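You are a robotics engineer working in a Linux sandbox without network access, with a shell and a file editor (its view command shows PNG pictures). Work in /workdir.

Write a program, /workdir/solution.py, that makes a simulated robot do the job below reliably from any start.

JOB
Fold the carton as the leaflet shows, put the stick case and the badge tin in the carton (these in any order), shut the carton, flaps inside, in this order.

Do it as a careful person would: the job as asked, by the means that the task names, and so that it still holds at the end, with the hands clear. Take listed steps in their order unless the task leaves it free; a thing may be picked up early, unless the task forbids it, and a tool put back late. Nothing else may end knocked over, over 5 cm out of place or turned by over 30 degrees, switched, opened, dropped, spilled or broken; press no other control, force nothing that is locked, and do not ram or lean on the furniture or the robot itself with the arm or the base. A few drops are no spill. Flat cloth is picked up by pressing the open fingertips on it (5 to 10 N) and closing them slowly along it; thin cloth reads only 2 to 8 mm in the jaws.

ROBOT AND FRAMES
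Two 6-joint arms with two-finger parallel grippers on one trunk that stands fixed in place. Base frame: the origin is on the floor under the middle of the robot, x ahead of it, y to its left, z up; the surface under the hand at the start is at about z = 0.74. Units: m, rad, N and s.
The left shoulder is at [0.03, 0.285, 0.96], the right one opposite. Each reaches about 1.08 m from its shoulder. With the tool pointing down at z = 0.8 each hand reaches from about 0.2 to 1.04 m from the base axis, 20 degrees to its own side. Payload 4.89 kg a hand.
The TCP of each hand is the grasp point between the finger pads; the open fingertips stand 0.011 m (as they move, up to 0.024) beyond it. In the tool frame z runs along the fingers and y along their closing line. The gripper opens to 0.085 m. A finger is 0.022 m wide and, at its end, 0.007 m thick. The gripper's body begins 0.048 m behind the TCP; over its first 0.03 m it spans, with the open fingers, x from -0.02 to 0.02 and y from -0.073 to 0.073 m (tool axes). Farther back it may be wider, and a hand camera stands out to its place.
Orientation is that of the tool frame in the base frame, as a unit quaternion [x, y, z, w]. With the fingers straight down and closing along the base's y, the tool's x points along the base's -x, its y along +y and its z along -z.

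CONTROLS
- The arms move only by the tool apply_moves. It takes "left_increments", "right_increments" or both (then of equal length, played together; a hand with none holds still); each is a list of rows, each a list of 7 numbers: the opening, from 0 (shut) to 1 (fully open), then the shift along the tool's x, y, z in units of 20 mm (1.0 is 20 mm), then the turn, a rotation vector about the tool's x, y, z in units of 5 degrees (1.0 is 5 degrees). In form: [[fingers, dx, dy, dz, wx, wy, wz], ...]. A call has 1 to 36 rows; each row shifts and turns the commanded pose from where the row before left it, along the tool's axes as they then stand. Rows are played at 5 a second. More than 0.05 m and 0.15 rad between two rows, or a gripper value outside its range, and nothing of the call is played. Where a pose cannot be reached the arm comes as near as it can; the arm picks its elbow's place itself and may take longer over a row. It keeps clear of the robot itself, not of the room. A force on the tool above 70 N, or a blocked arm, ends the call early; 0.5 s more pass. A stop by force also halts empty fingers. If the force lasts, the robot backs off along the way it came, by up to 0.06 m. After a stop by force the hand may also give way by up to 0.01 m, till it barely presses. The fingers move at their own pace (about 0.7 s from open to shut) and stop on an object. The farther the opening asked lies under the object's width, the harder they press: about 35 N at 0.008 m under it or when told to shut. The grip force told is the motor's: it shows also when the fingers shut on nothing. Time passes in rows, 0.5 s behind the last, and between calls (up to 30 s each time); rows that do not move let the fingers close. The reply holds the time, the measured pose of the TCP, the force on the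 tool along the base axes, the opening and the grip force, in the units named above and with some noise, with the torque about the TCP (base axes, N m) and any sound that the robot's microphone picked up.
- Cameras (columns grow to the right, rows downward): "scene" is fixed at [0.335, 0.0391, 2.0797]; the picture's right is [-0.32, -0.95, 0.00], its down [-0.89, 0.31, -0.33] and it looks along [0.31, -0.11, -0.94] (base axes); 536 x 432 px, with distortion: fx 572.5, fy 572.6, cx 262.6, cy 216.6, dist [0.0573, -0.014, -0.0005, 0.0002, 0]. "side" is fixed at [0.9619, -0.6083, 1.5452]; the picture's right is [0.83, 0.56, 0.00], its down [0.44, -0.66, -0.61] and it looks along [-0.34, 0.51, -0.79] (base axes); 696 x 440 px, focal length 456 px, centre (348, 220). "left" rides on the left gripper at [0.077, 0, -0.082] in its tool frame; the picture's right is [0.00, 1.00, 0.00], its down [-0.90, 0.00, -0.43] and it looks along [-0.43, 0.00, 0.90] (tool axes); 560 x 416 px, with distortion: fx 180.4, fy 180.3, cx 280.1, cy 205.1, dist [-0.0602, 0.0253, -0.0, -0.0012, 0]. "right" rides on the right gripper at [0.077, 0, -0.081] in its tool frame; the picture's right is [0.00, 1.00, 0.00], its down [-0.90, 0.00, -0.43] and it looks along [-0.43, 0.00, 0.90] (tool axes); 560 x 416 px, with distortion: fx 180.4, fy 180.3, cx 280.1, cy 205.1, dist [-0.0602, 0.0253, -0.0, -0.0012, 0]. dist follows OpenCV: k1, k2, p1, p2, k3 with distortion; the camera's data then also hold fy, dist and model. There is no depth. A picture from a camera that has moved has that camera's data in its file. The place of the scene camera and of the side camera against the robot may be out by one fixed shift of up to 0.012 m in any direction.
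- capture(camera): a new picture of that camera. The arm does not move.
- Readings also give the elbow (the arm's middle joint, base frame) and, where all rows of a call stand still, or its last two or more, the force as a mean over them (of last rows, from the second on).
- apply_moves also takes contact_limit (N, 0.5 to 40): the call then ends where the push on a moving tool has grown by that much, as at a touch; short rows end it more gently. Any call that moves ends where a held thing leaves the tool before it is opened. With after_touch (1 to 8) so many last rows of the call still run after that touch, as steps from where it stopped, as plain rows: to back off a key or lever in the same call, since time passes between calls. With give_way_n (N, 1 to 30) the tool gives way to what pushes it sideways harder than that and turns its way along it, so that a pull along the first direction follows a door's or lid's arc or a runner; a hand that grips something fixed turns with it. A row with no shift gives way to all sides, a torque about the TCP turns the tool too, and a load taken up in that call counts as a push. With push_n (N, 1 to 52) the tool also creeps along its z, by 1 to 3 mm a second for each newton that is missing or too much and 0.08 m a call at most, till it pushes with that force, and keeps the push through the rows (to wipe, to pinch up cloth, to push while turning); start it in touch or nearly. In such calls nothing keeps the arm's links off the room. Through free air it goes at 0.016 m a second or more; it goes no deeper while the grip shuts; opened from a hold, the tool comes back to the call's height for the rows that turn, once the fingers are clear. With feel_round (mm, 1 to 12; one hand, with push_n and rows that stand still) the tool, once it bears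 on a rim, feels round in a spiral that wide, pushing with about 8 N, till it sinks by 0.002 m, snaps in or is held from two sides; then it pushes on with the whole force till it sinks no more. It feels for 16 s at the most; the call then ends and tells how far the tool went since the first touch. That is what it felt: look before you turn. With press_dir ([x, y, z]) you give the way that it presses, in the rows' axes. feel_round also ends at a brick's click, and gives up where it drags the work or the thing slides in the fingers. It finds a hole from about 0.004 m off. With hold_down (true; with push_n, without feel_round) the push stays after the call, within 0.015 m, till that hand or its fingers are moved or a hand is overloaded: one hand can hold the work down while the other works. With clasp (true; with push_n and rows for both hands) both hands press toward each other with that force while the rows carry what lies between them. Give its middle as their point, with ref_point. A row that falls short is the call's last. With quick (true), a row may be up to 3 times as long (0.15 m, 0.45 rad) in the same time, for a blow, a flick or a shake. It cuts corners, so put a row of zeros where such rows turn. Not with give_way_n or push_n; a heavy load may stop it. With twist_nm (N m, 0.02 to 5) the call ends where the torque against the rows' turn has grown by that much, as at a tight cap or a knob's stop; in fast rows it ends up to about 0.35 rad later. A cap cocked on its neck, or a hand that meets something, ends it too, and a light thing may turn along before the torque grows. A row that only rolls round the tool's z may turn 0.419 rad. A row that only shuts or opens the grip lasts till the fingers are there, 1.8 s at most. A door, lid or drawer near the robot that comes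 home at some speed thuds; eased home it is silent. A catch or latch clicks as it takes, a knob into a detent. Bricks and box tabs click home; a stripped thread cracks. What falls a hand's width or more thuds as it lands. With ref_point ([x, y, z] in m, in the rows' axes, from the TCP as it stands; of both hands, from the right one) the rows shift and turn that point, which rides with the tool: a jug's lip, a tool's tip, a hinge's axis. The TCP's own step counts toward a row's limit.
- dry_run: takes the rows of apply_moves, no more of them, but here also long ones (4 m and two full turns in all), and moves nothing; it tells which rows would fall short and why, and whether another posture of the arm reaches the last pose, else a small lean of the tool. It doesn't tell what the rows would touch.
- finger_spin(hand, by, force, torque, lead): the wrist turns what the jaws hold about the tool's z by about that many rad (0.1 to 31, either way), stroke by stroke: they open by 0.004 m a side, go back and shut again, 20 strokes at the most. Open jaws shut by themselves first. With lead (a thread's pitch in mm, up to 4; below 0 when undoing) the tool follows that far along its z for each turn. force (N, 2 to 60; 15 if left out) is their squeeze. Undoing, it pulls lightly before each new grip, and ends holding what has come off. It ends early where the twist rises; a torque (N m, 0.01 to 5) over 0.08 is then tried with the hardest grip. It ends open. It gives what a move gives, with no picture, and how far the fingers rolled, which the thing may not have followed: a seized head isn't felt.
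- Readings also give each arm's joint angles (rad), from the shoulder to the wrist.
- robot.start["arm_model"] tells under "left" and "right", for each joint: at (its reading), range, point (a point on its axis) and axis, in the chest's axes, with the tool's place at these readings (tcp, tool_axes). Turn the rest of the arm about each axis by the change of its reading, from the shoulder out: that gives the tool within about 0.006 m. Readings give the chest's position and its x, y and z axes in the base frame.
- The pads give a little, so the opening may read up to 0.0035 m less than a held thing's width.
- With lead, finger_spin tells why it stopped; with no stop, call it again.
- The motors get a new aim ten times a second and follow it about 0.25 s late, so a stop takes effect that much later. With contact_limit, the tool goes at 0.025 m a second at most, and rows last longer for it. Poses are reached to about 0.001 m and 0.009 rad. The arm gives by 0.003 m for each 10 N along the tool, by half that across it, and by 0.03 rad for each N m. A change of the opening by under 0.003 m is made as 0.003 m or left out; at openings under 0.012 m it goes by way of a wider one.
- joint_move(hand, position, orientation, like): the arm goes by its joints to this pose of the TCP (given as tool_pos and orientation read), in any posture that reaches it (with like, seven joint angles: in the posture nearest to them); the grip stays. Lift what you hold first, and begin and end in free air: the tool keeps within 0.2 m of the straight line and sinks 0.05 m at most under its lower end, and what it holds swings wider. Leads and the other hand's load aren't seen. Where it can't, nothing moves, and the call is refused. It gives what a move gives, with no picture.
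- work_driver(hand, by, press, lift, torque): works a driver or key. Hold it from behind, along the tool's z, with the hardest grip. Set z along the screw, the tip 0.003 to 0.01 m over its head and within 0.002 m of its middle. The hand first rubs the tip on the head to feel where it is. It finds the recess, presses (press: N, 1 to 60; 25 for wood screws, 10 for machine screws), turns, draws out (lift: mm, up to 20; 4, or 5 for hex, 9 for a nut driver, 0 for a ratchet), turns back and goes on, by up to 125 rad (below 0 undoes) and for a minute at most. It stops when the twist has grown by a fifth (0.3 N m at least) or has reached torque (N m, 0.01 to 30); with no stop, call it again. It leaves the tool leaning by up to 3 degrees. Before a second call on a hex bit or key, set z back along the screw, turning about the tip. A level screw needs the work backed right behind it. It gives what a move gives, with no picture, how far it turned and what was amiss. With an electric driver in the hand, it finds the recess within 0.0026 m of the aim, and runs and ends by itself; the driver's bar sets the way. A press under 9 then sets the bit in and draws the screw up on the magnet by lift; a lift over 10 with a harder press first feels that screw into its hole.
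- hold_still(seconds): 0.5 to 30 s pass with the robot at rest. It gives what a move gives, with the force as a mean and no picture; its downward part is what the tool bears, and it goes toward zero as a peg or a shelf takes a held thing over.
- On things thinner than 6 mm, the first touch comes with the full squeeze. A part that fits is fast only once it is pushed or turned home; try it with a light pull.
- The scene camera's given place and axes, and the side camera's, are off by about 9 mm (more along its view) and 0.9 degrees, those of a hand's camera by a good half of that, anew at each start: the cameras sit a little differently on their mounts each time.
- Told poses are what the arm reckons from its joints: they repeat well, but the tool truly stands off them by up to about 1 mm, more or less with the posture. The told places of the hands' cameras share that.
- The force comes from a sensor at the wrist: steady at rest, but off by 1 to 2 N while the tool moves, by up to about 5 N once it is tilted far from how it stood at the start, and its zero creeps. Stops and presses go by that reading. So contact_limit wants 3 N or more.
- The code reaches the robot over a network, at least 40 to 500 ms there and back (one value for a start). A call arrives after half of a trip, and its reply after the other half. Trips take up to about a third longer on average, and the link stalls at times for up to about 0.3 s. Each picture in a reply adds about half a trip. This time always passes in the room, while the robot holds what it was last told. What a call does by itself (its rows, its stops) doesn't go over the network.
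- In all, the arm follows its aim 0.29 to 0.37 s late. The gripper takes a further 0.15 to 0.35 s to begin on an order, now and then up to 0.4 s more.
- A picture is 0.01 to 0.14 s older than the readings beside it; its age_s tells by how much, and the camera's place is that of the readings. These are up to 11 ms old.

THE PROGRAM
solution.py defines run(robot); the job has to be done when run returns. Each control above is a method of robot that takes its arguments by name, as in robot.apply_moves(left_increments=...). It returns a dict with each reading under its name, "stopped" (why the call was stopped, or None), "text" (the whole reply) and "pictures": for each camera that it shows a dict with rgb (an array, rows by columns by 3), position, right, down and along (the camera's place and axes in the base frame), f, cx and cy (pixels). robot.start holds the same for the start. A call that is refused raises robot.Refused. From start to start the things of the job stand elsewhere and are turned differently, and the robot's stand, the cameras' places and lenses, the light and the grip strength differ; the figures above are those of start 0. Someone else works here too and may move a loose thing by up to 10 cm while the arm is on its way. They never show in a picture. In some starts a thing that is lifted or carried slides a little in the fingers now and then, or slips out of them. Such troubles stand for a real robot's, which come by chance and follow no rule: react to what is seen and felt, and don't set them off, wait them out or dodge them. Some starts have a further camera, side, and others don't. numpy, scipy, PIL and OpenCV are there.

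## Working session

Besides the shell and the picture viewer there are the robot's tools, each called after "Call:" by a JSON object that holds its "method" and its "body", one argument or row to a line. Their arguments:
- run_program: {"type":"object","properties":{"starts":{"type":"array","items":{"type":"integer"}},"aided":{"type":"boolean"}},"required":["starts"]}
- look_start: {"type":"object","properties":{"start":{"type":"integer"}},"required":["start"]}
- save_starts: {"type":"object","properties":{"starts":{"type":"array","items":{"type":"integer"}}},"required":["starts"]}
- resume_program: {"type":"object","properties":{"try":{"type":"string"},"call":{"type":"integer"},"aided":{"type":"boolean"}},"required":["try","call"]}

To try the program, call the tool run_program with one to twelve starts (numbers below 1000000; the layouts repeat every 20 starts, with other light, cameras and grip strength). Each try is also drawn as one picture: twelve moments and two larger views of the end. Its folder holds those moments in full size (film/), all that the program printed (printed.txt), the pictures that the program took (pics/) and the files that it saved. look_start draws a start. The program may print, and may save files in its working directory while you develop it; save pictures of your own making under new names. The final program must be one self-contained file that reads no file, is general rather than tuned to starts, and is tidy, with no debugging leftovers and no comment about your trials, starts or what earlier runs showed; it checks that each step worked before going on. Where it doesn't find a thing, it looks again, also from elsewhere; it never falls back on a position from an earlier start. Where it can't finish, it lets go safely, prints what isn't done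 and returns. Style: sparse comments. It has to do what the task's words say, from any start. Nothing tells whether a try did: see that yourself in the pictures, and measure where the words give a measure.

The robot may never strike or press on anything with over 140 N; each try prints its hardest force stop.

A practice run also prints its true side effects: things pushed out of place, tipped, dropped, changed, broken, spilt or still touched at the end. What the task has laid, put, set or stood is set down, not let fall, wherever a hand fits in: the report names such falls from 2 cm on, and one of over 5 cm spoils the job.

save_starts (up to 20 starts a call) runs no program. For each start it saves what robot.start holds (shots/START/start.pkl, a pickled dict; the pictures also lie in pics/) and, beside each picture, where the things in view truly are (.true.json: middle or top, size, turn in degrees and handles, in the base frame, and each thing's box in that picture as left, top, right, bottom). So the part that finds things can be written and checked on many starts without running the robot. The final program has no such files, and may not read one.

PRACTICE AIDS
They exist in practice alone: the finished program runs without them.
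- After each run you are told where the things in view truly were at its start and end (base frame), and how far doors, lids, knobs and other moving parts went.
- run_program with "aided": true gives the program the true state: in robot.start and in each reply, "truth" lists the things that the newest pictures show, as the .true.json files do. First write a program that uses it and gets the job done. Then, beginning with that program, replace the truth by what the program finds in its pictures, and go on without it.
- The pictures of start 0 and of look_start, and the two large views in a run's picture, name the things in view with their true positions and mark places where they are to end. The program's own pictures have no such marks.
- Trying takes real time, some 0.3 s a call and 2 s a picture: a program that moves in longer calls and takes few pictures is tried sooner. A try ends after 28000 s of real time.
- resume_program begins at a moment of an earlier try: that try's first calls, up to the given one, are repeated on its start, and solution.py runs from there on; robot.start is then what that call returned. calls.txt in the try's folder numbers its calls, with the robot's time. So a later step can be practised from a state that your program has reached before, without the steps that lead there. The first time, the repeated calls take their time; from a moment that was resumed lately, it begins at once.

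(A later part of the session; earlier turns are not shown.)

```bash
cd /workdir && cat mk && wc -l dev/*.py && cat dev/motion.py
```

```text
#!/bin/sh
cd /workdir; cat dev/motion.py $(ls dev/vision.py 2>/dev/null) dev/steps.py dev/aid.py dev/$1 > solution.py; python3 -m py_compile solution.py
   76 dev/aid.py
   17 dev/e1.py
   24 dev/e2.py
   25 dev/e3.py
   27 dev/e4.py
   27 dev/e5.py
   26 dev/e6.py
   36 dev/e7.py
   36 dev/e8.py
   14 dev/e9.py
   31 dev/fake.py
   23 dev/kin.py
   62 dev/lib0.py
  213 dev/motion.py
   10 dev/off.py
    8 dev/show.py
  221 dev/steps.py
  221 dev/steps_040.py
   21 dev/vis.py
  309 dev/vision.py
   13 dev/x1.py
    8 dev/x2.py
   10 dev/x3.py
   14 dev/x4.py
   15 dev/x5.py
    8 dev/x6.py
   20 dev/x7.py
   16 dev/x8.py
 1531 total
import re

import cv2
import numpy as np
from scipy.optimize import least_squares
from scipy.spatial.transform import Rotation

UP = np.array([0.0, 0.0, 1.0])


class Failed(Exception):
    pass


def unit(v):
    v = np.asarray(v, float)
    return v / np.linalg.norm(v)


def turn(axis, degrees):
    return Rotation.from_rotvec(unit(axis) * np.radians(degrees)).as_matrix()


def sin(degrees):
    return np.sin(np.radians(degrees))


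def cos(degrees):
    return np.cos(np.radians(degrees))


def aim(camera, lean=(0, 0)):
    """Fingers down, the camera toward `camera`, the hand's body leaning by the vector `lean` (degrees)."""
    x = unit([camera[0], camera[1], 0])
    R = np.column_stack([x, np.cross(-UP, x), -UP])
    angle = np.hypot(*lean)
    return turn([-lean[1], lean[0], 0], angle) @ R if angle else R


def tip_reach(gap):
    """How far the fingertips stand beyond the TCP at this gap (mm)."""
    return np.sqrt(55.0 ** 2 - (gap / 2 - 6.5) ** 2) - 30.7


def corners(gap):
    """The fingertips' corners in the tool frame, from the middle between the tips (mm)."""
    return np.array([[x, s * (gap / 2 + y), 0] for x in (-11, 11) for s in (-1, 1) for y in (0, 7)])


def corner(R, gap, toward):
    """The place on the fingertips' ends that lies farthest along `toward`."""
    c = corners(gap)
    reach = c @ R.T @ unit(toward)
    return c[reach > reach.max() - 0.05].mean(0)


def angle_between(R, Q):
    return np.degrees(Rotation.from_matrix(R.T @ Q).magnitude())


def strides(a, b):
    """How many rows it takes from one pose to another."""
    return int(max(np.linalg.norm(b[0] - a[0]) / 48, angle_between(a[1], b[1]) / 8.3)) + 1


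def between(a, b, share):
    w = Rotation.from_matrix(a[1].T @ b[1]).as_rotvec()
    return a[0] + (b[0] - a[0]) * share, a[1] @ Rotation.from_rotvec(w * share).as_matrix(), a[2] + (b[2] - a[2]) * share


class Frame:
    """A frame on the table in mm: u away from the robot, v toward the lid; mirrored if the lid is at the right."""

    def __init__(self, origin, yaw, mirror=1):
        self.origin, self.yaw, self.mirror = np.array(origin, float), yaw, mirror
        self.axes = turn(UP, yaw) @ np.diag([1.0, mirror, 1.0])

    def moved(self, x, y, yaw=0):
        return Frame(self.origin + (x, y, 0), self.yaw + yaw, self.mirror)

    def world(self, points):
        return self.origin + np.asarray(points, float) @ self.axes.T

    def local(self, points):
        return (np.asarray(points, float) - self.origin) @ self.axes

    def world_turn(self, R):
        return self.axes @ R @ np.diag([1.0, self.mirror, 1.0])

    def local_turn(self, R):
        return self.axes.T @ R @ np.diag([1.0, self.mirror, 1.0])


BASE = Frame((0, 0, 0), 0)


class Hand:
    """One hand's commanded and measured state (mm, base frame)."""

    def __init__(self, name, reply):
        self.name = name
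        self.read(reply)
        self.p, self.R, self.gap = self.at, self.axes, min(self.width, 85.0)

    def read(self, reply):
        self.at = np.array(reply[self.name + "_tool_pos"], float) * 1000
        self.axes = Rotation.from_quat(reply[self.name + "_orientation"]).as_matrix()
        self.force = np.array(reply[self.name + "_ft_force"], float)
        self.width = reply[self.name + "_grip_width"] * 1000

    def tip(self):
        return self.p + self.R[:, 2] * tip_reach(self.gap)


class Path:
    """Rows of commanded poses for one hand, given by where a place on its fingertips goes in a frame."""

    def __init__(self, hand, frame):
        self.hand, self.frame = hand, frame
        self.restart()

    def restart(self):
        self.rows = []
        self.p, self.R, self.gap = self.frame.local(self.hand.p), self.frame.local_turn(self.hand.R), self.hand.gap

    def point(self, ref=(0, 0, 0)):
        return self.p + self.R @ (np.array(ref, float) + (0, 0, tip_reach(self.gap)))

    def to(self, point=None, R=None, gap=None, ref=(0, 0, 0), speed=150, spin=35, rows=1):
        start, R0, gap0 = self.point(ref), self.R, self.gap
        point = start if point is None else np.array(point, float)
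        R = R0 if R is None else R
        gap = gap0 if gap is None else gap
        w = Rotation.from_matrix(R0.T @ R).as_rotvec()
        n = int(np.ceil(max(rows, np.linalg.norm(point - start) / speed * 5, np.degrees(np.linalg.norm(w)) / spin * 5)))
        for k in np.arange(1, n + 1) / n:
            self.R = R0 @ Rotation.from_rotvec(w * k).as_matrix()
            self.gap = gap0 + (gap - gap0) * k
            self.p = start + (point - start) * k - self.R @ (np.array(ref, float) + (0, 0, tip_reach(self.gap)))
            self.rows.append((self.frame.world(self.p), self.frame.world_turn(self.R), self.gap))
        return self

    def by(self, shift, **how):
        return self.to(self.point() + shift, **how)

    def height(self, z, **how):
        return self.by((0, 0, z - self.point()[2]), **how)

    def wait(self, seconds):
        return self.to(rows=round(seconds * 5))


class Rig:
    def __init__(self, robot):
        self.robot = robot
        self.hands = {name: Hand(name, robot.start) for name in ("left", "right")}

    def read(self, reply):
        self.reply = reply
        for hand in self.hands.values():
            hand.read(reply)

    def hold(self, seconds):
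        self.read(self.robot.hold_still(seconds=seconds))

    @staticmethod
    def increments(hand, rows):
        p, R, out = hand.p, hand.R, []
        for q, Q, gap in rows:
            w = np.degrees(Rotation.from_matrix(R.T @ Q).as_rotvec())
            out.append([float(v) for v in (np.clip(gap / 85, 0, 1), *(R.T @ (q - p) / 20), *(w / 5))])
            p, R = q, Q
        return out

    def play(self, *paths, **options):
        """Run the paths together; they are empty afterwards and go on from where the hands are."""
        paths = [getattr(path, "path", path) for path in paths]
        stopped = self.send(paths, options)
        for path in paths:
            path.restart()
        return stopped

    def send(self, paths, options):
        n = max(len(path.rows) for path in paths)
        todo = {path.hand: path.rows + path.rows[-1:] * (n - len(path.rows)) for path in paths if path.rows}
        while n:
            steps = max(strides((hand.p, hand.R), rows[0]) for hand, rows in todo.items())
            for hand, rows in todo.items():
                rows[:1] = [between((hand.p, hand.R, rows[0][2]), rows[0], (k + 1) / steps) for k in range(steps)]
            n += steps - 1
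            self.read(self.robot.apply_moves(**{h.name + "_increments": self.increments(h, r[:36]) for h, r in todo.items()}, **options))
            stopped = self.reply["stopped"]
            row = re.search(r"row (\d+)", stopped or "row 36")
            row = min(int(row.group(1)) if row else 1, n)
            for hand in self.hands.values():
                if stopped:
                    todo.setdefault(hand, [(hand.p, hand.R, hand.gap)] * n)
                    hand.p, hand.R, hand.gap = hand.at, hand.axes, todo[hand][row - 1][2]
                elif hand in todo:
                    hand.p, hand.R, hand.gap = todo[hand][row - 1]
            # A stop also comes when fingers that only pressed on the card leave it.
            if stopped and "held thing" not in stopped:
                print("STOP", stopped[:70])
                return stopped
            row -= bool(stopped)
            n -= row
            todo = {hand: rows[row:] for hand, rows in todo.items()}
        for hand in todo:
            if np.linalg.norm(hand.at - hand.p) > 3 + np.linalg.norm(hand.force):
                print("SHORT", hand.name, hand.at - hand.p, hand.force)
                hand.p, hand.R = hand.at, hand.axes
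                return "short"
        return None
```

```bash
cd /workdir && cat dev/steps.py
```

```text
class Pair:
    """Two open fingers side by side at a panel's edge; each is placed by its distance from the edge and its height."""

    def __init__(self, path, edge, out, camera, gap, first, lean=0):
        self.path, self.hand, self.gap, self.half = path, path.hand, gap, gap / 2 + 3.5
        self.edge, self.out, self.along = (np.array([*v, 0.0]) for v in (edge, out, first))
        self.level = aim(camera, np.multiply(out, lean))
        self.sign = np.sign(self.level[:, 1] @ self.along)
        self.ref = np.array([-11 * np.sign(self.level[:, 0] @ self.out), 0, 0])

    def to(self, out1, z1, out2=None, z2=None, **how):
        if out2 is None:
            out2, z2 = out1, z1
        line = self.out * (out1 - out2) + UP * (z1 - z2)
        y = self.sign * unit(line + self.along * np.sqrt(4 * self.half ** 2 - line @ line))
        x = unit(self.level[:, 0] - y * (y @ self.level[:, 0]))
        middle = self.edge + self.out * (out1 + out2) / 2 + UP * (z1 + z2) / 2
        self.path.to(middle, np.column_stack([x, y, np.cross(x, y)]), self.gap, self.ref, **how)
        return self

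    def tip(self, finger):
        """Measured distance and height of the first finger (1), the second (-1) or their middle (0)."""
        place = self.ref + (0, finger * self.sign * self.half, tip_reach(self.gap))
        offset = self.path.frame.local(self.hand.at + self.hand.axes @ place) - self.edge
        return np.array([offset @ self.out, offset[2]])


class Job:
    def __init__(self, robot):
        self.rig = Rig(robot)
        self.rig.read(robot.start)
        self.play = self.rig.play

    def choose_hands(self):
        names = ("right", "left")[::self.frame.mirror]
        self.front_hand, self.lid_hand = (self.rig.hands[n] for n in names)

    def path(self, hand):
        return Path(hand, self.frame)

    def outward(self, hand):
        return 1 if hand is self.lid_hand else -1

    def park(self, hand):
        s = self.outward(hand)
        path = self.path(hand)
        path.height(max(path.point()[2], 110))
        return path.to((-20, 60 + s * 300, 170), aim((-1, 0)), 85)

    def pin(self, hand, u, v, gap=85, lean=40, force=30, z=3, above=110, brace=(0, 0), camera=-1):
        """Press the card down with the fingertips, the hand leaning to its own side."""
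        s = self.outward(hand)
        R = aim((0, s * camera), (0, s * lean))
        low = corner(R, gap, -UP)
        path = self.path(hand)
        path.height(max(path.point()[2], above))
        path.to((u, v + s * 10, above), R, gap, low).to((u, v, z + 8), ref=low, speed=100)
        self.play(path.to((u, v, z + 2), ref=low, speed=25).wait(0.4))
        idle = hand.force
        self.play(path.to((u - force / 14, v, z - force / 2.3), ref=low, speed=25))
        self.play(path.by(((hand.force - idle) @ self.frame.axes + (*brace, 0)) * (1, 1, 0) / 2.8))

    def unpin(self, hand, above=110):
        self.play(self.path(hand).by((0, 0, 25), speed=50).height(above))

    def pry(self, hand, edge, out, camera, gap, first, lift=6, push=3, above=90):
        """Get a finger beside a flat panel's edge and below it: the other finger raises it by friction first."""
        pair = Pair(self.path(hand), edge, out, camera, gap, first)
        pair.path.height(max(pair.path.point()[2], above))
        self.play(pair.to(9, above).to(9, 6).to(9, -2.5, speed=20))
        pair.edge[2] = pair.tip(0)[1]
        self.play(pair.to(9, -0.5, 16, 0, speed=25).path.wait(0.4))
        idle = hand.force
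        pair.edge += pair.out * 2
        for _ in range(5):
            self.play(pair.to(-push, -0.5, 7 - push, 0, speed=20).path.wait(0.2))
            pressed = (hand.force - idle) @ self.frame.axes @ pair.out
            print('      pry %.1f at %.1f' % (pressed, (pair.tip(1)[0] + (pair.edge[:2] - edge) @ out)))
            if pressed > 8.5:
                break
            pair.edge -= pair.out * min((10.5 - pressed) / 2.8, 3)
        self.play(pair.to(-push, lift, 4, 0, speed=20)); feel(self, hand, 'lift')
        self.play(pair.to(-push, lift, -push, 0, speed=15).to(4, lift, -push, 0, speed=15).to(4, 8, -push - 1, 8, speed=15)); feel(self, hand, 'lift2')
        return pair

    def raise_panel(self, hand, hinge, out, length, camera, gap, first):
        pair = self.pry(hand, np.add(hinge, np.multiply(out, length)), out, camera, gap, first)
        for a, behind in ((30, 5), (40, 0), (50, 0)):
            x = length * (cos(a) - 1) - 3.5
            pair.to(x + behind, length * sin(a) - 6, x, length * sin(a) - 6, speed=30)
        for a in (65, 78, 90):
            pair.to(length * (cos(a) - 1), length - 12, speed=40)
        return pair

    def fold(self, hand, hinge, out, length, camera, gap, first, angle, seconds, flat=True):
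        r = length - 12
        if flat:
            pair = self.raise_panel(hand, hinge, out, length, camera, gap, first)
        else:
            pair = Pair(self.path(hand), np.add(hinge, np.multiply(out, length)), out, camera, gap, first)
            pair.path.height(max(pair.path.point()[2], 90))
            pair.to(-10, 90).to(-10, r - 5).to(-length, r, speed=40)
        for a in [*range(102, angle, 12), angle]:
            pair.to(r * cos(a) + 1.5 * sin(a) - length, 1.5 + r * sin(a) - 1.5 * cos(a), speed=35)
        self.play(pair); feel(self, hand, 'fold')
        self.rig.hold(seconds)
        for a in [*range(angle - 15, 90, -15)]:
            pair.to(r * cos(a) - length + 2, 3 + r * sin(a), speed=50)
        return pair.to(22 - length, r, speed=50).path

    def sweep_ear(self, hand, side, end, angle=140, seconds=6, radius=38):
        """Swing an ear of a standing side inward; the finger leans away so that it pushes low."""
        path = self.path(hand)
        path.height(max(path.point()[2], 90))

        def to(a, z, **how):
            along = np.array([-side * sin(a), end * cos(a), 0])
            normal = np.array([side * cos(a), end * sin(a), 0])
            R = aim((-1, 0), normal[:2] * 12)
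            clear = 1.5 + (corners(0) @ R.T @ normal).max()
            path.to(np.array([side * 83, end * 73.2, z]) + along * radius + normal * clear, R, 0, **how)

        to(-35, 90)
        to(-35, 12, speed=100)
        for a in [*range(-15, angle, 15), angle]:
            to(a, np.interp(a, (0, 90), (12, 20)), speed=50)
        self.play(path); feel(self, hand, 'ear')
        self.rig.hold(seconds)
        for a in range(angle - 20, 55, -20):
            to(a, 20, speed=80)
        self.play(path.height(90))

    def raise_front(self):
        pair = self.raise_panel(self.front_hand, (0, -76.5), (0, -1), 99.5, (0, -1), 30, (1, 0))
        self.play(pair.to(-112, 86, speed=30)); feel(self, self.front_hand, 'front')
        self.rig.hold(3)
        return pair.to(-40, 75, speed=60).path

    def roll_front(self):
        hand = self.front_hand
        path = self.path(hand)
        side = np.sign(aim((-1, 0))[1, 1])

        def inner_tip(v, z, lean, gap, **how):
            path.to((0, v, z), aim((-1, 0), (0, -lean)), gap, (0, side * gap / 2, 0), **how)

        inner_tip(-185, 95, 20, 50)
        inner_tip(-185, 45, 20, 50)
        for a in (40, 55, 70, 85):
            inner_tip(-88 - 99 * cos(a), 99 * sin(a) - 16, 20, 50, speed=60)
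        for a in (-60, -40, -20, 0):
            inner_tip(-76 + 30 * cos(a), 53 - 30 * sin(a), 20, 50, speed=35)
        self.play(path); feel(self, hand, 'level')
        for a, r in ((0, 27), (15, 30), (30, 34), (45, 38), (60, 42)):
            v, z = -69.7 + r * cos(a) + 1.5 * sin(a), 49.6 - r * sin(a) + 1.5 * cos(a)
            lean = 20 - 23 * a / 60
            inner_tip(v, z, lean, (v + 78) / cos(lean) + (2 if lean < 0 else 0), speed=15)
            self.play(path)
        feel(self, hand, a); peek(self, 'rolled', set=False)
        self.play(path.to((0, -68, 16), gap=20, rows=3).wait(0.6)); feel(self, hand, 'half'); peek(self, 'half', set=False)
        self.play(path.to((0, -74, 16), gap=0).wait(1)); feel(self, hand, 'pinch'); peek(self, 'pinched', set=False)
        self.play(path.to(gap=40).wait(1).height(90))

    def raise_back(self, seconds=10):
        """Take the lid by its near wing and stand the back wall up."""
        hand = self.lid_hand
        path = self.path(hand)

        def grip(wall, lid, gap=0, back=0, **how):
            R = aim((0, -1), (0, 50 - lid))
            crease = np.array([-77.5, 76.5 + 48.1 * cos(wall), 1.5 + 48.1 * sin(wall)])
            path.to(crease + turn((1, 0, 0), lid) @ (0, 50, 18) - R[:, 2] * back, R, gap, **how)

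        path.height(max(path.point()[2], 90))
        grip(0, 0, 36, 100)
        grip(0, 0, 36, speed=80)
        self.play(path.to(gap=0).wait(1)); feel(self, hand, 'wing')
        for a in range(6, 91, 6):
            grip(a, min(a, 78), speed=40, spin=25)
        self.play(path); feel(self, hand, 'lifted'); peek(self, 'lifted', set=False)
        self.rig.hold(seconds)
        for a in range(84, 53, -6):
            grip(a, min(a, 78), speed=40, spin=25)
        path.to(gap=36).wait(1)
        grip(54, 54, 36, 100)
        self.play(path)

    def hold_tray(self, force=15):
        path = self.path(self.front_hand)
        path.height(max(path.point()[2], 100)).to((0, -82, 100), aim((0, -1), (0, -20)), 85).to((0, -82, 58), speed=80)
        self.play(path.to((0, -82, 49.5 - force / 2.3), speed=20)); feel(self, self.front_hand, 'hold')

    def push_back(self, gap=45):
        path = self.path(self.lid_hand)
        side = np.sign(aim((-1, 0))[1, 1])
        low = (0, side * gap / 2, 0)
        path.height(max(path.point()[2], 200)).to((0, 300, 200), aim((-1, 0), (0, 30)), gap)
        R = aim((-1, 0), (0, 62))
        path.to((0, 290, 50), R, ref=low).to((0, 230, 22), ref=low, speed=80).to((0, 160, 28), ref=low, speed=50)
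        self.play(path); peek(self, 'under', set=False)
        for v in (130, 115, 103, 90, 78):
            self.play(path.to((0, v, 28), ref=low, speed=25)); feel(self, self.lid_hand, v); peek(self, '', set=False)

    def span(self, lid, wall=76.5, gap=85, z=38, **how):
        """One finger on the back wall, the other on the lid, which stands `lid` degrees open."""
        path = self.path(self.lid_hand)
        side = np.sign(aim((-1, 0))[1, 1])
        lean = lid + np.degrees(np.arcsin((1.5 - 1.5 * sin(lid) + (49.6 - z) * cos(lid)) / gap))
        start, first = path.gap, np.degrees(np.arccos(-path.R[2, 2]))
        begin = path.point((0, side * start / 2, 0))
        n = int(max(abs(gap - start) / 4, abs(lean - first) / 2)) + 1
        for k in np.arange(1, n + 1) / n:
            g = start + (gap - start) * k
            path.to(begin + ((0, wall, z) - begin) * k, aim((-1, 0), (0, first + (lean - first) * k)), g, (0, side * g / 2, 0))
        self.play(path); feel(self, self.lid_hand, lid)

    def nudge(self, v, z, gap=50, speed=25):
        R = aim((0, -1), (0, -20))
        self.play(self.path(self.front_hand).to((0, v, z), R, gap, corner(R, gap, (0, 1, 0)), speed=speed)); feel(self, self.front_hand, v)
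```

```bash
cd /workdir && cat dev/vision.py && cat dev/aid.py
```

```text
CARD = 3.0


class Panel:
    """A panel of the blank: its outline and hinge as they lie flat (mm, carton frame)."""

    def __init__(self, parent, hinge, out, outline):
        self.parent, self.outline = parent, np.array(outline, float)
        self.hinge, self.out = np.array([*hinge, CARD / 2]), np.array([*out, 0.0])

    def covers(self, point, margin=0.0):
        return cv2.pointPolygonTest(self.outline.astype(np.float32), tuple(point), True) > -margin

    def edges(self):
        return zip(self.outline, np.roll(self.outline, -1, 0))


def cut_blank():
    def across(parent, hinge, half):
        return Panel(parent, (0, hinge), (0, np.sign(hinge)), half + [(-u, v) for u, v in half[::-1]])

    panels = {
        "base": across(None, 0, [(81.5, -76.5), (81.5, 76.5)]),
        "front": across("base", -76.5, [(81.5, -76.5), (81.5, -124.6)]),
        "top": across("front", -124.6, [(78, -124.6), (78, -131.4)]),
        "inner": across("top", -131.4, [(77.5, -131.4), (74.5, -177.9), (60, -177.9), (58, -180.7), (29, -180.7), (27, -177.9)]),
        "back": across("base", 76.5, [(81.5, 76.5), (81.5, 124.6)]),
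        "lid": across("back", 124.6, [(77, 124.6), (77, 267.6)]),
        "flap": across("lid", 267.6, [(75, 267.6), (61, 306.4)]),
    }
    for s in (-1, 1):
        for name, parent, hinge, out, outline in (
            ("side", "base", (81.5, 0), (1, 0), [(81.5, -73.2), (129.8, -73.2), (129.8, 73.1), (81.5, 73.1)]),
            ("front ear", ("side", s), (105, -73.2), (0, -1), [(83.5, -73.2), (83.5, -131.6), (120, -131.6), (128, -124), (128, -73.2)]),
            ("back ear", ("side", s), (105, 73.1), (0, 1), [(83.5, 73.1), (83.5, 127.2), (120, 127.2), (128, 120), (128, 73.1)]),
            ("wing", "lid", (77, 196), (1, 0), [(77, 131.6), (88, 134.6), (96, 142.6), (104, 153.6), (111, 165.6), (115, 175), (115, 245), (77, 261)]),
        ):
            panels[name, s] = Panel(parent, np.multiply(hinge, (s, 1)), np.multiply(out, (s, 1)), np.multiply(outline, (s, 1)))
    for name, panel in panels.items():
        joined = [other for key, other in panels.items() if key == panel.parent or other.parent == name]
        panel.cuts = [(a, b) for a, b in panel.edges() if not any(other.covers((a + b) / 2, 0.2) for other in joined)]
    return panels


PANELS = cut_blank()


class Shape:
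    """The carton with its creases at given angles; it tells where places of the flat blank are then."""

    def __init__(self, angles):
        self.angles, self.poses = angles, {None: (np.eye(3), np.zeros(3))}
        for name, panel in PANELS.items():
            R, t = self.poses[panel.parent]
            Q = turn(np.cross(panel.out, UP), angles[name]) if angles.get(name) else np.eye(3)
            self.poses[name] = R @ Q, t + R @ (panel.hinge - Q @ panel.hinge)

    def place(self, name, flat, z):
        R, t = self.poses[name]
        return np.column_stack([flat, np.broadcast_to(z, len(flat))]) @ R.T + t

    def face(self, name, eye):
        """The height, in the flat blank, of the face that is turned to `eye`."""
        R, t = self.poses[name]
        return CARD * ((eye - t) @ R[:, 2] > CARD / 2)

    def lies_flat(self, name):
        return self.poses[name][0][2, 2] > 0.9999


def sample(image, pixels):
    flat = pixels.reshape(1, -1, 2).astype(np.float32)
    parts = [cv2.remap(image, flat[:, k:k + 30000], None, cv2.INTER_LINEAR)[0] for k in range(0, flat.shape[1], 30000)]
    return np.concatenate(parts).reshape(pixels.shape[:-1] + image.shape[2:])


def hues(rgb):
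    logs = np.log(rgb + 4)
    return logs[..., 1] - logs[..., 0], logs[..., 2] - logs[..., 1]


class Camera:
    """What is learnt about a hand's camera: how it sits on its mount, and the table's colour in it."""

    def __init__(self):
        self.error, self.table = np.zeros(6), None


class View:
    """An undistorted picture whose colours are judged against the table's."""

    def __init__(self, picture, camera):
        self.camera = camera
        self.focal, self.centre = np.array([picture["f"], picture.get("fy", picture["f"])]), np.array([picture["cx"], picture["cy"]])
        self.position = np.array(picture["position"], float) * 1000
        self.axes = np.array([picture["right"], picture["down"], picture["along"]], float)
        K = np.vstack([np.column_stack([np.diag(self.focal), self.centre]), UP])
        rgb = cv2.undistort(np.asarray(picture["rgb"], np.float32), K, np.array(picture.get("dist", [0.0] * 5)))
        self.rgb = rgb = cv2.GaussianBlur(rgb, (0, 0), 0.6)
        green, blue = hues(rgb)
        if camera.table is None:
            bright = rgb.sum(2) > 0.4 * np.percentile(rgb.sum(2), 85)
            camera.table = np.median(rgb[bright & (green < np.percentile(green[bright], 20) + 0.1)], 0)
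        self.green, self.blue = green - hues(camera.table)[0], blue - hues(camera.table)[1]
        self.light = rgb.sum(2) / camera.table.sum()
        self.tint = rgb[..., 1] / camera.table[1] - rgb[..., 0] / camera.table[0]
        self.teal = ((self.green > 0.55) & (self.light > 0.12)).astype(np.float32)
        self.table = ((self.green < 0.2) & (self.light > 0.15)).astype(np.float32)

    def ahead(self, points, error=None):
        error = self.camera.error if error is None else error
        return ((points - self.position) @ self.axes.T - error[:3]) @ Rotation.from_rotvec(np.radians(error[3:])).as_matrix()

    def pixels(self, ahead):
        return ahead[..., :2] / np.maximum(ahead[..., 2:], 1e-3) * self.focal + self.centre

    def project(self, points, error=None):
        return self.pixels(self.ahead(points, error))

    def fill(self, image, ahead, value):
        near = 10.0
        if ahead[:, 2].min() < near:
            kept = []
            for a, b in zip(ahead, np.roll(ahead, -1, 0)):
                if a[2] >= near:
                    kept.append(a)
                if (a[2] >= near) != (b[2] >= near):
                    kept.append(a + (b - a) * (near - a[2]) / (b[2] - a[2]))
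            ahead = np.array(kept)
        if len(ahead):
            cv2.fillPoly(image, [np.round(self.pixels(ahead) * 16).astype(np.int32)], value, shift=4)

    def draw(self, frame, shape):
        """Where the carton's teal faces would show; its cut edges are brown."""
        image = np.zeros(self.teal.shape, np.float32)
        eye = frame.local(self.position)
        origin, *ends = self.ahead(frame.world(np.vstack([np.zeros(3), np.eye(3)])))
        axes = np.array(ends) - origin

        def distance(name):
            return np.inf if shape.lies_flat(name) else np.linalg.norm(shape.place(name, PANELS[name].outline, 0).mean(0) - eye)

        for name in sorted(PANELS, key=distance, reverse=True):
            self.fill(image, origin + shape.place(name, PANELS[name].outline, shape.face(name, eye)) @ axes, 1)
            if not shape.lies_flat(name):
                R, t = shape.poses[name]
                from_panel = ((eye - t) @ R)[:2]
                for a, b in PANELS[name].cuts:
                    normal = np.array([b[1] - a[1], a[0] - b[0]]) * PANELS[name].winding
                    if normal @ (from_panel - a) > 0:
                        self.fill(image, origin + shape.place(name, [a, b, b, a], [0, 0, CARD, CARD]) @ axes, 0)
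        return image

    def outline(self, frame, shape, names, reach):
        """Places on these panels' rims that stand against the table, and where the picture has them."""
        eye = frame.local(self.position)
        places, onward = [], []
        for name in names:
            flat, step = PANELS[name].rim
            places.append(shape.place(name, flat, shape.face(name, eye)))
            onward.append(shape.place(name, flat + step, shape.face(name, eye)))
        places = np.vstack(places)
        at = self.project(frame.world(places))
        along = self.project(frame.world(np.vstack(onward))) - at
        along /= np.linalg.norm(along, axis=1, keepdims=True) + 1e-9
        normal = along[:, ::-1] * (1, -1)
        drawn = self.draw(frame, shape)
        normal *= np.sign(sample(drawn, at - 2 * normal) - sample(drawn, at + 2 * normal))[:, None]
        sides = sample(drawn, at[:, None] + np.array([-4, -2, 2, 4, 6])[:, None] * normal[:, None]) > 0.5
        inside = np.all((at > 8) & (at < np.array(drawn.shape[::-1]) - 8), 1)
        keep = inside & np.all(sides == (1, 1, 0, 0, 0), 1)
        places, at, along, normal = places[keep], at[keep], along[keep], normal[keep]
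        if not len(at):
            return places, normal, at, 0
        steps = np.arange(-reach - 3, reach + 3.1, 0.5)
        line = at[:, None] + steps[:, None] * normal[:, None]
        tint = sum(sample(self.tint, line + k * along[:, None]) for k in (-1, 0, 1)) / 3
        drop = (tint[:, 4:-8] - tint[:, 8:-4])
        sound = (sample(self.teal, line)[:, :-12] > 0.9) & (sample(self.table, line)[:, 12:] > 0.9)
        best = np.argmax(drop * sound * np.exp(-(steps[6:-6] / reach) ** 2), 1).clip(1, drop.shape[1] - 2)
        rows = np.arange(len(at))
        before, peak, after = (drop[rows, best + k] for k in (-1, 0, 1))
        offset = steps[6:-6][best] + 0.25 * np.clip((after - before) / (2 * peak - before - after + 1e-9), -1, 1)
        found = sound[rows, best] & (peak > 0.02)
        seen = sample(self.teal + self.table, at - 3 * normal) + sample(self.teal + self.table, at + 3 * normal) > 1.8
        return places[found], normal[found], (at + offset[:, None] * normal)[found], seen.sum()


for _panel in PANELS.values():
    _panel.winding = np.sign(cv2.contourArea(_panel.outline.astype(np.float32), True))
    _rim = [(a + (b - a) * k, unit(b - a)) for a, b in _panel.edges() for n in [int(np.linalg.norm(b - a) / 3)] for k in (np.arange(n) + 0.5) / max(n, 1)]
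    _panel.rim = np.array(_rim).transpose(1, 0, 2)


def fit(views, frame, shape, names, reaches=(10, 5, 3), calibrate=False):
    """Move the frame till the panels' rims lie on the pictures' edges. Gives it, and the share of the rims that match."""
    cameras = list({id(view.camera): view.camera for view in views}.values()) * calibrate
    for reach in reaches:
        edges = [view.outline(frame, shape, names, reach) for view in views]
        if sum(len(edge[0]) for edge in edges) < 25:
            return frame, 0.0

        def misses(x):
            moved, errors = frame.moved(*x[:3]), dict(zip(cameras, x[3:].reshape(-1, 6)))
            parts = [np.sum((view.project(moved.world(places), errors.get(view.camera)) - pixels) * normal, 1)
                     for view, (places, normal, pixels, _) in zip(views, edges)]
            return np.concatenate(parts + [x[:3] * 0.02] + [e * (0.1, 0.1, 0.1, 0.5, 0.5, 0.5) for e in errors.values()])

        result = least_squares(misses, np.concatenate([np.zeros(3)] + [c.error for c in cameras]), loss="cauchy", f_scale=reach / 5)
        frame = frame.moved(*result.x[:3])
        for camera, error in zip(cameras, result.x[3:].reshape(-1, 6)):
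            camera.error = error
    return frame, np.sum(np.abs(result.fun) < 1.5) / max(sum(edge[3] for edge in edges), 25)


def search(views, frames, shape, span, turns):
    """The frame, among these and those round them, in which the carton covers the most teal and the least table."""
    grid = np.mgrid[-156:157:13, -208:335:13].reshape(2, -1).T.astype(float)
    card = np.vstack([shape.place(name, grid[[panel.covers(p) for p in grid]].reshape(-1, 2), CARD) for name, panel in PANELS.items()])
    ground = np.column_stack([grid, np.zeros(len(grid))])
    gap = np.linalg.norm(ground[:, None, :2] - card[None, :, :2], axis=2).min(1)
    ring = ground[(gap > 10) & (gap < 30)]
    places, weights = np.vstack([card, ring]), np.r_[np.ones(len(card)), -np.ones(len(ring))]
    images = [view.teal - view.table for view in views]

    def best(frame, span, step, turns):
        shifts = np.mgrid[-span:span + 1:step, -span:span + 1:step, 0:1].reshape(3, -1).T
        results = []
        for yaw in turns:
            points = frame.moved(0, 0, yaw).world(places) + shifts[:, None]
            score = sum(sample(image, view.project(points)) for view, image in zip(views, images)) @ weights
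            results.append((score.max(), frame.moved(*shifts[score.argmax(), :2], yaw)))
        return max(results, key=lambda result: result[0])

    rough = [best(frame, span, 20, range(-turns, turns + 1, 10))[1] for frame in frames]
    return max((best(frame, 20, 4, range(-8, 9, 2)) for frame in rough), key=lambda result: result[0])[1]


def measure(views, frame, angles, name, candidates):
    """The angle of one crease that fits the pictures best."""
    costs = np.zeros(len(candidates))
    for view in views:
        against = (0.7 - np.clip(view.green / 0.9, 0, 1)) * (view.light > 0.12)
        costs += [np.sum(view.draw(frame, Shape({**angles, name: a})) * against) for a in candidates]
    return candidates[np.argmin(costs)]


def table_edge(views, level):
    """How far ahead of the robot the table begins."""
    x, y = np.arange(250.0, 800, 2), np.arange(-400.0, 401, 10)
    ground = np.stack([*np.meshgrid(x, y), np.full((len(y), len(x)), level)], -1)
    starts = []
    for view in views:
        pixels = view.project(ground)
        top = sample((view.table + view.teal) * (view.light > 0.35), pixels) > 0.5
        shown = sample(np.ones_like(view.light), pixels) > 0.99
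        run = cv2.erode(top.astype(np.uint8), np.ones((1, 15), np.uint8), anchor=(0, 0))
        starts += [x[k] for row, k in enumerate(run.argmax(1)) if run[row, k] and k > 3 and shown[row, k - 3]]
    return np.median(starts) if len(starts) > 10 else None


class Item:
    HEIGHT = 17.0

    def __init__(self, name, length, width, berth):
        self.name, self.length, self.width, self.berth = name, length, width, berth
        self.round = length == width
        self.radius = width / 2 if self.round else np.hypot(length, width) / 2
        self.at, self.yaw = None, 0.0

    def colour(self, view):
        """How much each pixel looks like the pink tin or the orange case."""
        if self.round:
            return np.clip(view.blue / 0.2 - 0.5, 0, 1) * (view.green < 0.45) * (view.light > 0.5)
        around = cv2.medianBlur(np.clip(view.light * 80, 0, 255).astype(np.uint8), 61) / 80
        glare = np.clip(view.light / (around + 0.05) - 1, 0, 0.3) * (view.blue < 0.05)
        return np.clip(-view.blue / 0.25 + glare / 0.2 - 0.4, 0, 1) * (view.green < 0.3) * (view.light > 0.2)

    def match(self, view, centre, span, step, yaws):
        """The best score, place and turn of the item's outline within `span` of `centre`."""
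        size = self.radius + 16
        a, b = np.mgrid[-size:size + 0.1:step, -size:size + 0.1:step]
        x, y = np.mgrid[-span - size:span + size + 0.1:step, -span - size:span + size + 0.1:step]
        pixels = view.project(centre + np.stack([x, y, 0 * x], -1))
        colour = sample(self.colour(view).astype(np.float32), pixels)
        bare = sample(view.table + view.teal, pixels) * (1 - colour)
        results = []
        for yaw in [0] if self.round else yaws:
            along, across = np.abs(a * cos(yaw) + b * sin(yaw)), np.abs(b * cos(yaw) - a * sin(yaw))
            outside = np.hypot(a, b) - self.radius if self.round else np.maximum(along - self.length / 2, across - self.width / 2)
            body = np.clip(0.5 - outside / 6, 0, 1)
            ring = np.clip(0.5 + outside / 6, 0, 1) * (outside < 14)
            score = sum(cv2.matchTemplate(image, (mask / mask.sum()).astype(np.float32), cv2.TM_CCORR) for image, mask in ((colour, body), (bare, ring))) - 1
            k = np.unravel_index(score.argmax(), score.shape)
            results.append((score[k], centre + (x[k] - a[0, 0], y[k] - b[0, 0], 0), yaw))
        return max(results, key=lambda result: result[0])

    def find(self, views, centre, span):
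        """Look for the item with its middle at the height of `centre`."""
        results = []
        for view in views:
            _, at, yaw = self.match(view, np.array(centre, float), span, 4, range(0, 180, 10))
            results.append(self.match(view, at, 8, 1, yaw + np.arange(-8, 8.1, 1)))
        self.score, at, yaw = max(results, key=lambda result: result[0])
        if self.score > 0.45:
            self.at, self.yaw = at, yaw
        return self.score > 0.45


np.set_printoptions(precision=1, suppress=True, linewidth=200)
PIV = {'carton left side': (-81.5, 0), 'carton right side': (81.5, 0), 'carton front wall': (0, -76.5), 'carton back wall': (0, 76.5)}
LIDPIV = {'carton lid': (0, 124.6), 'carton lid flap': (0, 267.6), 'carton left lid wing': (-77, 196.3), 'carton right lid wing': (77, 196.3)}
SHORT = {'left side': 'sl', 'right side': 'sr', 'left front ear': 'efl', 'right front ear': 'efr', 'left back ear': 'ebl', 'right back ear': 'ebr', 'front wall': 'fw', 'wall top': 'top', 'inner wall': 'in', 'back wall': 'bw', 'lid': 'lid', 'lid flap': 'flap', 'left lid wing': 'wl', 'right lid wing': 'wr'}
def truth(job, cams=('scene',)):
    T = {}
    for c in cams:
        for t in job.rig.robot.capture(camera=c).get('truth') or []: T[t['name']] = t
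    return T
def true_frame(T):
    a = [(0, 0)]; b = [T['carton']['centre'][:2]]
    flat = all(abs(T.get(n, {}).get('now', 0)) < 2 for n in ('carton back wall', 'carton lid')) and all(T[n]['centre'][2] < 0.745 for n in ('carton lid',) if n in T)
    for n, q in {**PIV, **(LIDPIV if flat else {})}.items():
        if n in T: a.append(q); b.append(T[n]['pivot'][:2])
    a = np.array(a, float); b = np.array(b) * 1000; y0 = T['carton']['yaw']
    def f(x): return np.r_[(a @ turn(UP, x[2])[:2, :2].T + x[:2] - b).ravel(), (x[2] - y0)]
    x = least_squares(f, [*b[0], y0]).x
    if abs(y0) > 90: return Frame((x[0], x[1], 740), (x[2] % 360) - 180, -1)
    return Frame((x[0], x[1], 740), x[2], 1)
def peek(job, tag='', cams=('scene', 'side'), set=True):
    T = truth(job, cams)
    last = job.__dict__.setdefault('last', {})
    new = {n: T[n]['now'] for n in ['carton ' + k for k in SHORT] if n in T and abs(T[n]['now'] - last.get(n, 0)) > 1.2}
    last.update(new)
    ang = ' '.join('%s=%.0f' % (SHORT[n[7:]], a) for n, a in new.items())
    if 'carton' in T:
        f = true_frame(T); job.true = f
        if set: job.frame = f
        print('[%s] t=%.0f' % (tag, job.rig.reply['clock']), ang, '| at', f.origin[:2], round(f.yaw, 1), 'tilt', T['carton']['tilt'])
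    else: print('[%s] no carton' % tag, ang)
    return T
def feel(job, hand, tag=''):
    o = [h for h in job.rig.hands.values() if h is not hand][0]
    print('   ', tag, hand.name[0], 'F', hand.force @ job.frame.axes, 'err', (hand.at - hand.p) @ job.frame.axes, 'w %.1f' % hand.width, 'other %.0f' % o.force[2])
def capsules(gap):
    t = tip_reach(gap); h = gap / 2; f = gap / 85
    knee = (57 + 11 * f, -62 - 26 * f); C = []
    for s in (-1, 1):
        for x in (-6, 6):
            C += [((x, s * (h + 5), t - 5), (x, s * (h + 5), t - 40), 6), ((x, s * (h + 24), t - 52), (x, s * knee[0], knee[1]), 8), ((x, s * knee[0], knee[1]), (x, s * 30, -85), 8), ((x, s * (h + 6), t - 46), (x, s * (h + 24), t - 52), 8)]
        for x in (-13, 13): C += [((x, s * (h + 6), t - 46), (x, s * 13, -72), 7)]
    C += [((0, -15, -72), (0, 15, -72), 26), ((0, 0, -110), (0, 0, -270), 41), ((-44, 0, -95), (-44, 0, -110), 23), ((85, 0, -98), (85, 0, -98), 22), ((35, 0, -122), (75, 0, -103), 10)]
    return C
def cloud(gap):
    P = []
    for a, b, r in capsules(gap):
        a, b = np.array(a, float), np.array(b, float); n = int(np.linalg.norm(b - a) / max(r * 0.7, 5)) + 2
        P += [(*(a + (b - a) * k), r) for k in np.linspace(0, 1, n)]
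    return np.array(P)
import functools
cloud = functools.lru_cache(None)(cloud)
def body(p, R, gap):
    c = cloud(round(gap / 5) * 5); return c[:, :3] @ R.T + p, c[:, 3]
def clearance(a, b):
    (A, ra), (B, rb) = body(*a), body(*b)
    return (np.linalg.norm(A[:, None] - B[None], axis=2) - ra[:, None] - rb[None]).min()
_play = Rig.send
def checked(self, paths, o):
    n = max(len(p.rows) for p in paths); rows = {h: [(h.p, h.R, h.gap)] for h in self.hands.values()}
    for p in paths:
        if p.rows: rows[p.hand] = p.rows
    a, b = rows.values()
    d = [clearance(a[min(k, len(a) - 1)], b[min(k, len(b) - 1)]) for k in range(0, n)]
    if min(d) < 10:
        print('    CLEAR %.0f at row %d/%d' % (min(d), np.argmin(d), n))
        if min(d) < -4: raise Failed('hands would collide')
    return _play(self, paths, o)
Rig.send = checked
_read = Rig.read
def heard(self, reply):
    _read(self, reply)
    extra = {k: v for k, v in reply.items() if not re.match('left|right|chest|stop|text|clock|pictures|arm_model|truth', k)}
    if extra: print('    HEARD', extra)
Rig.read = heard
```

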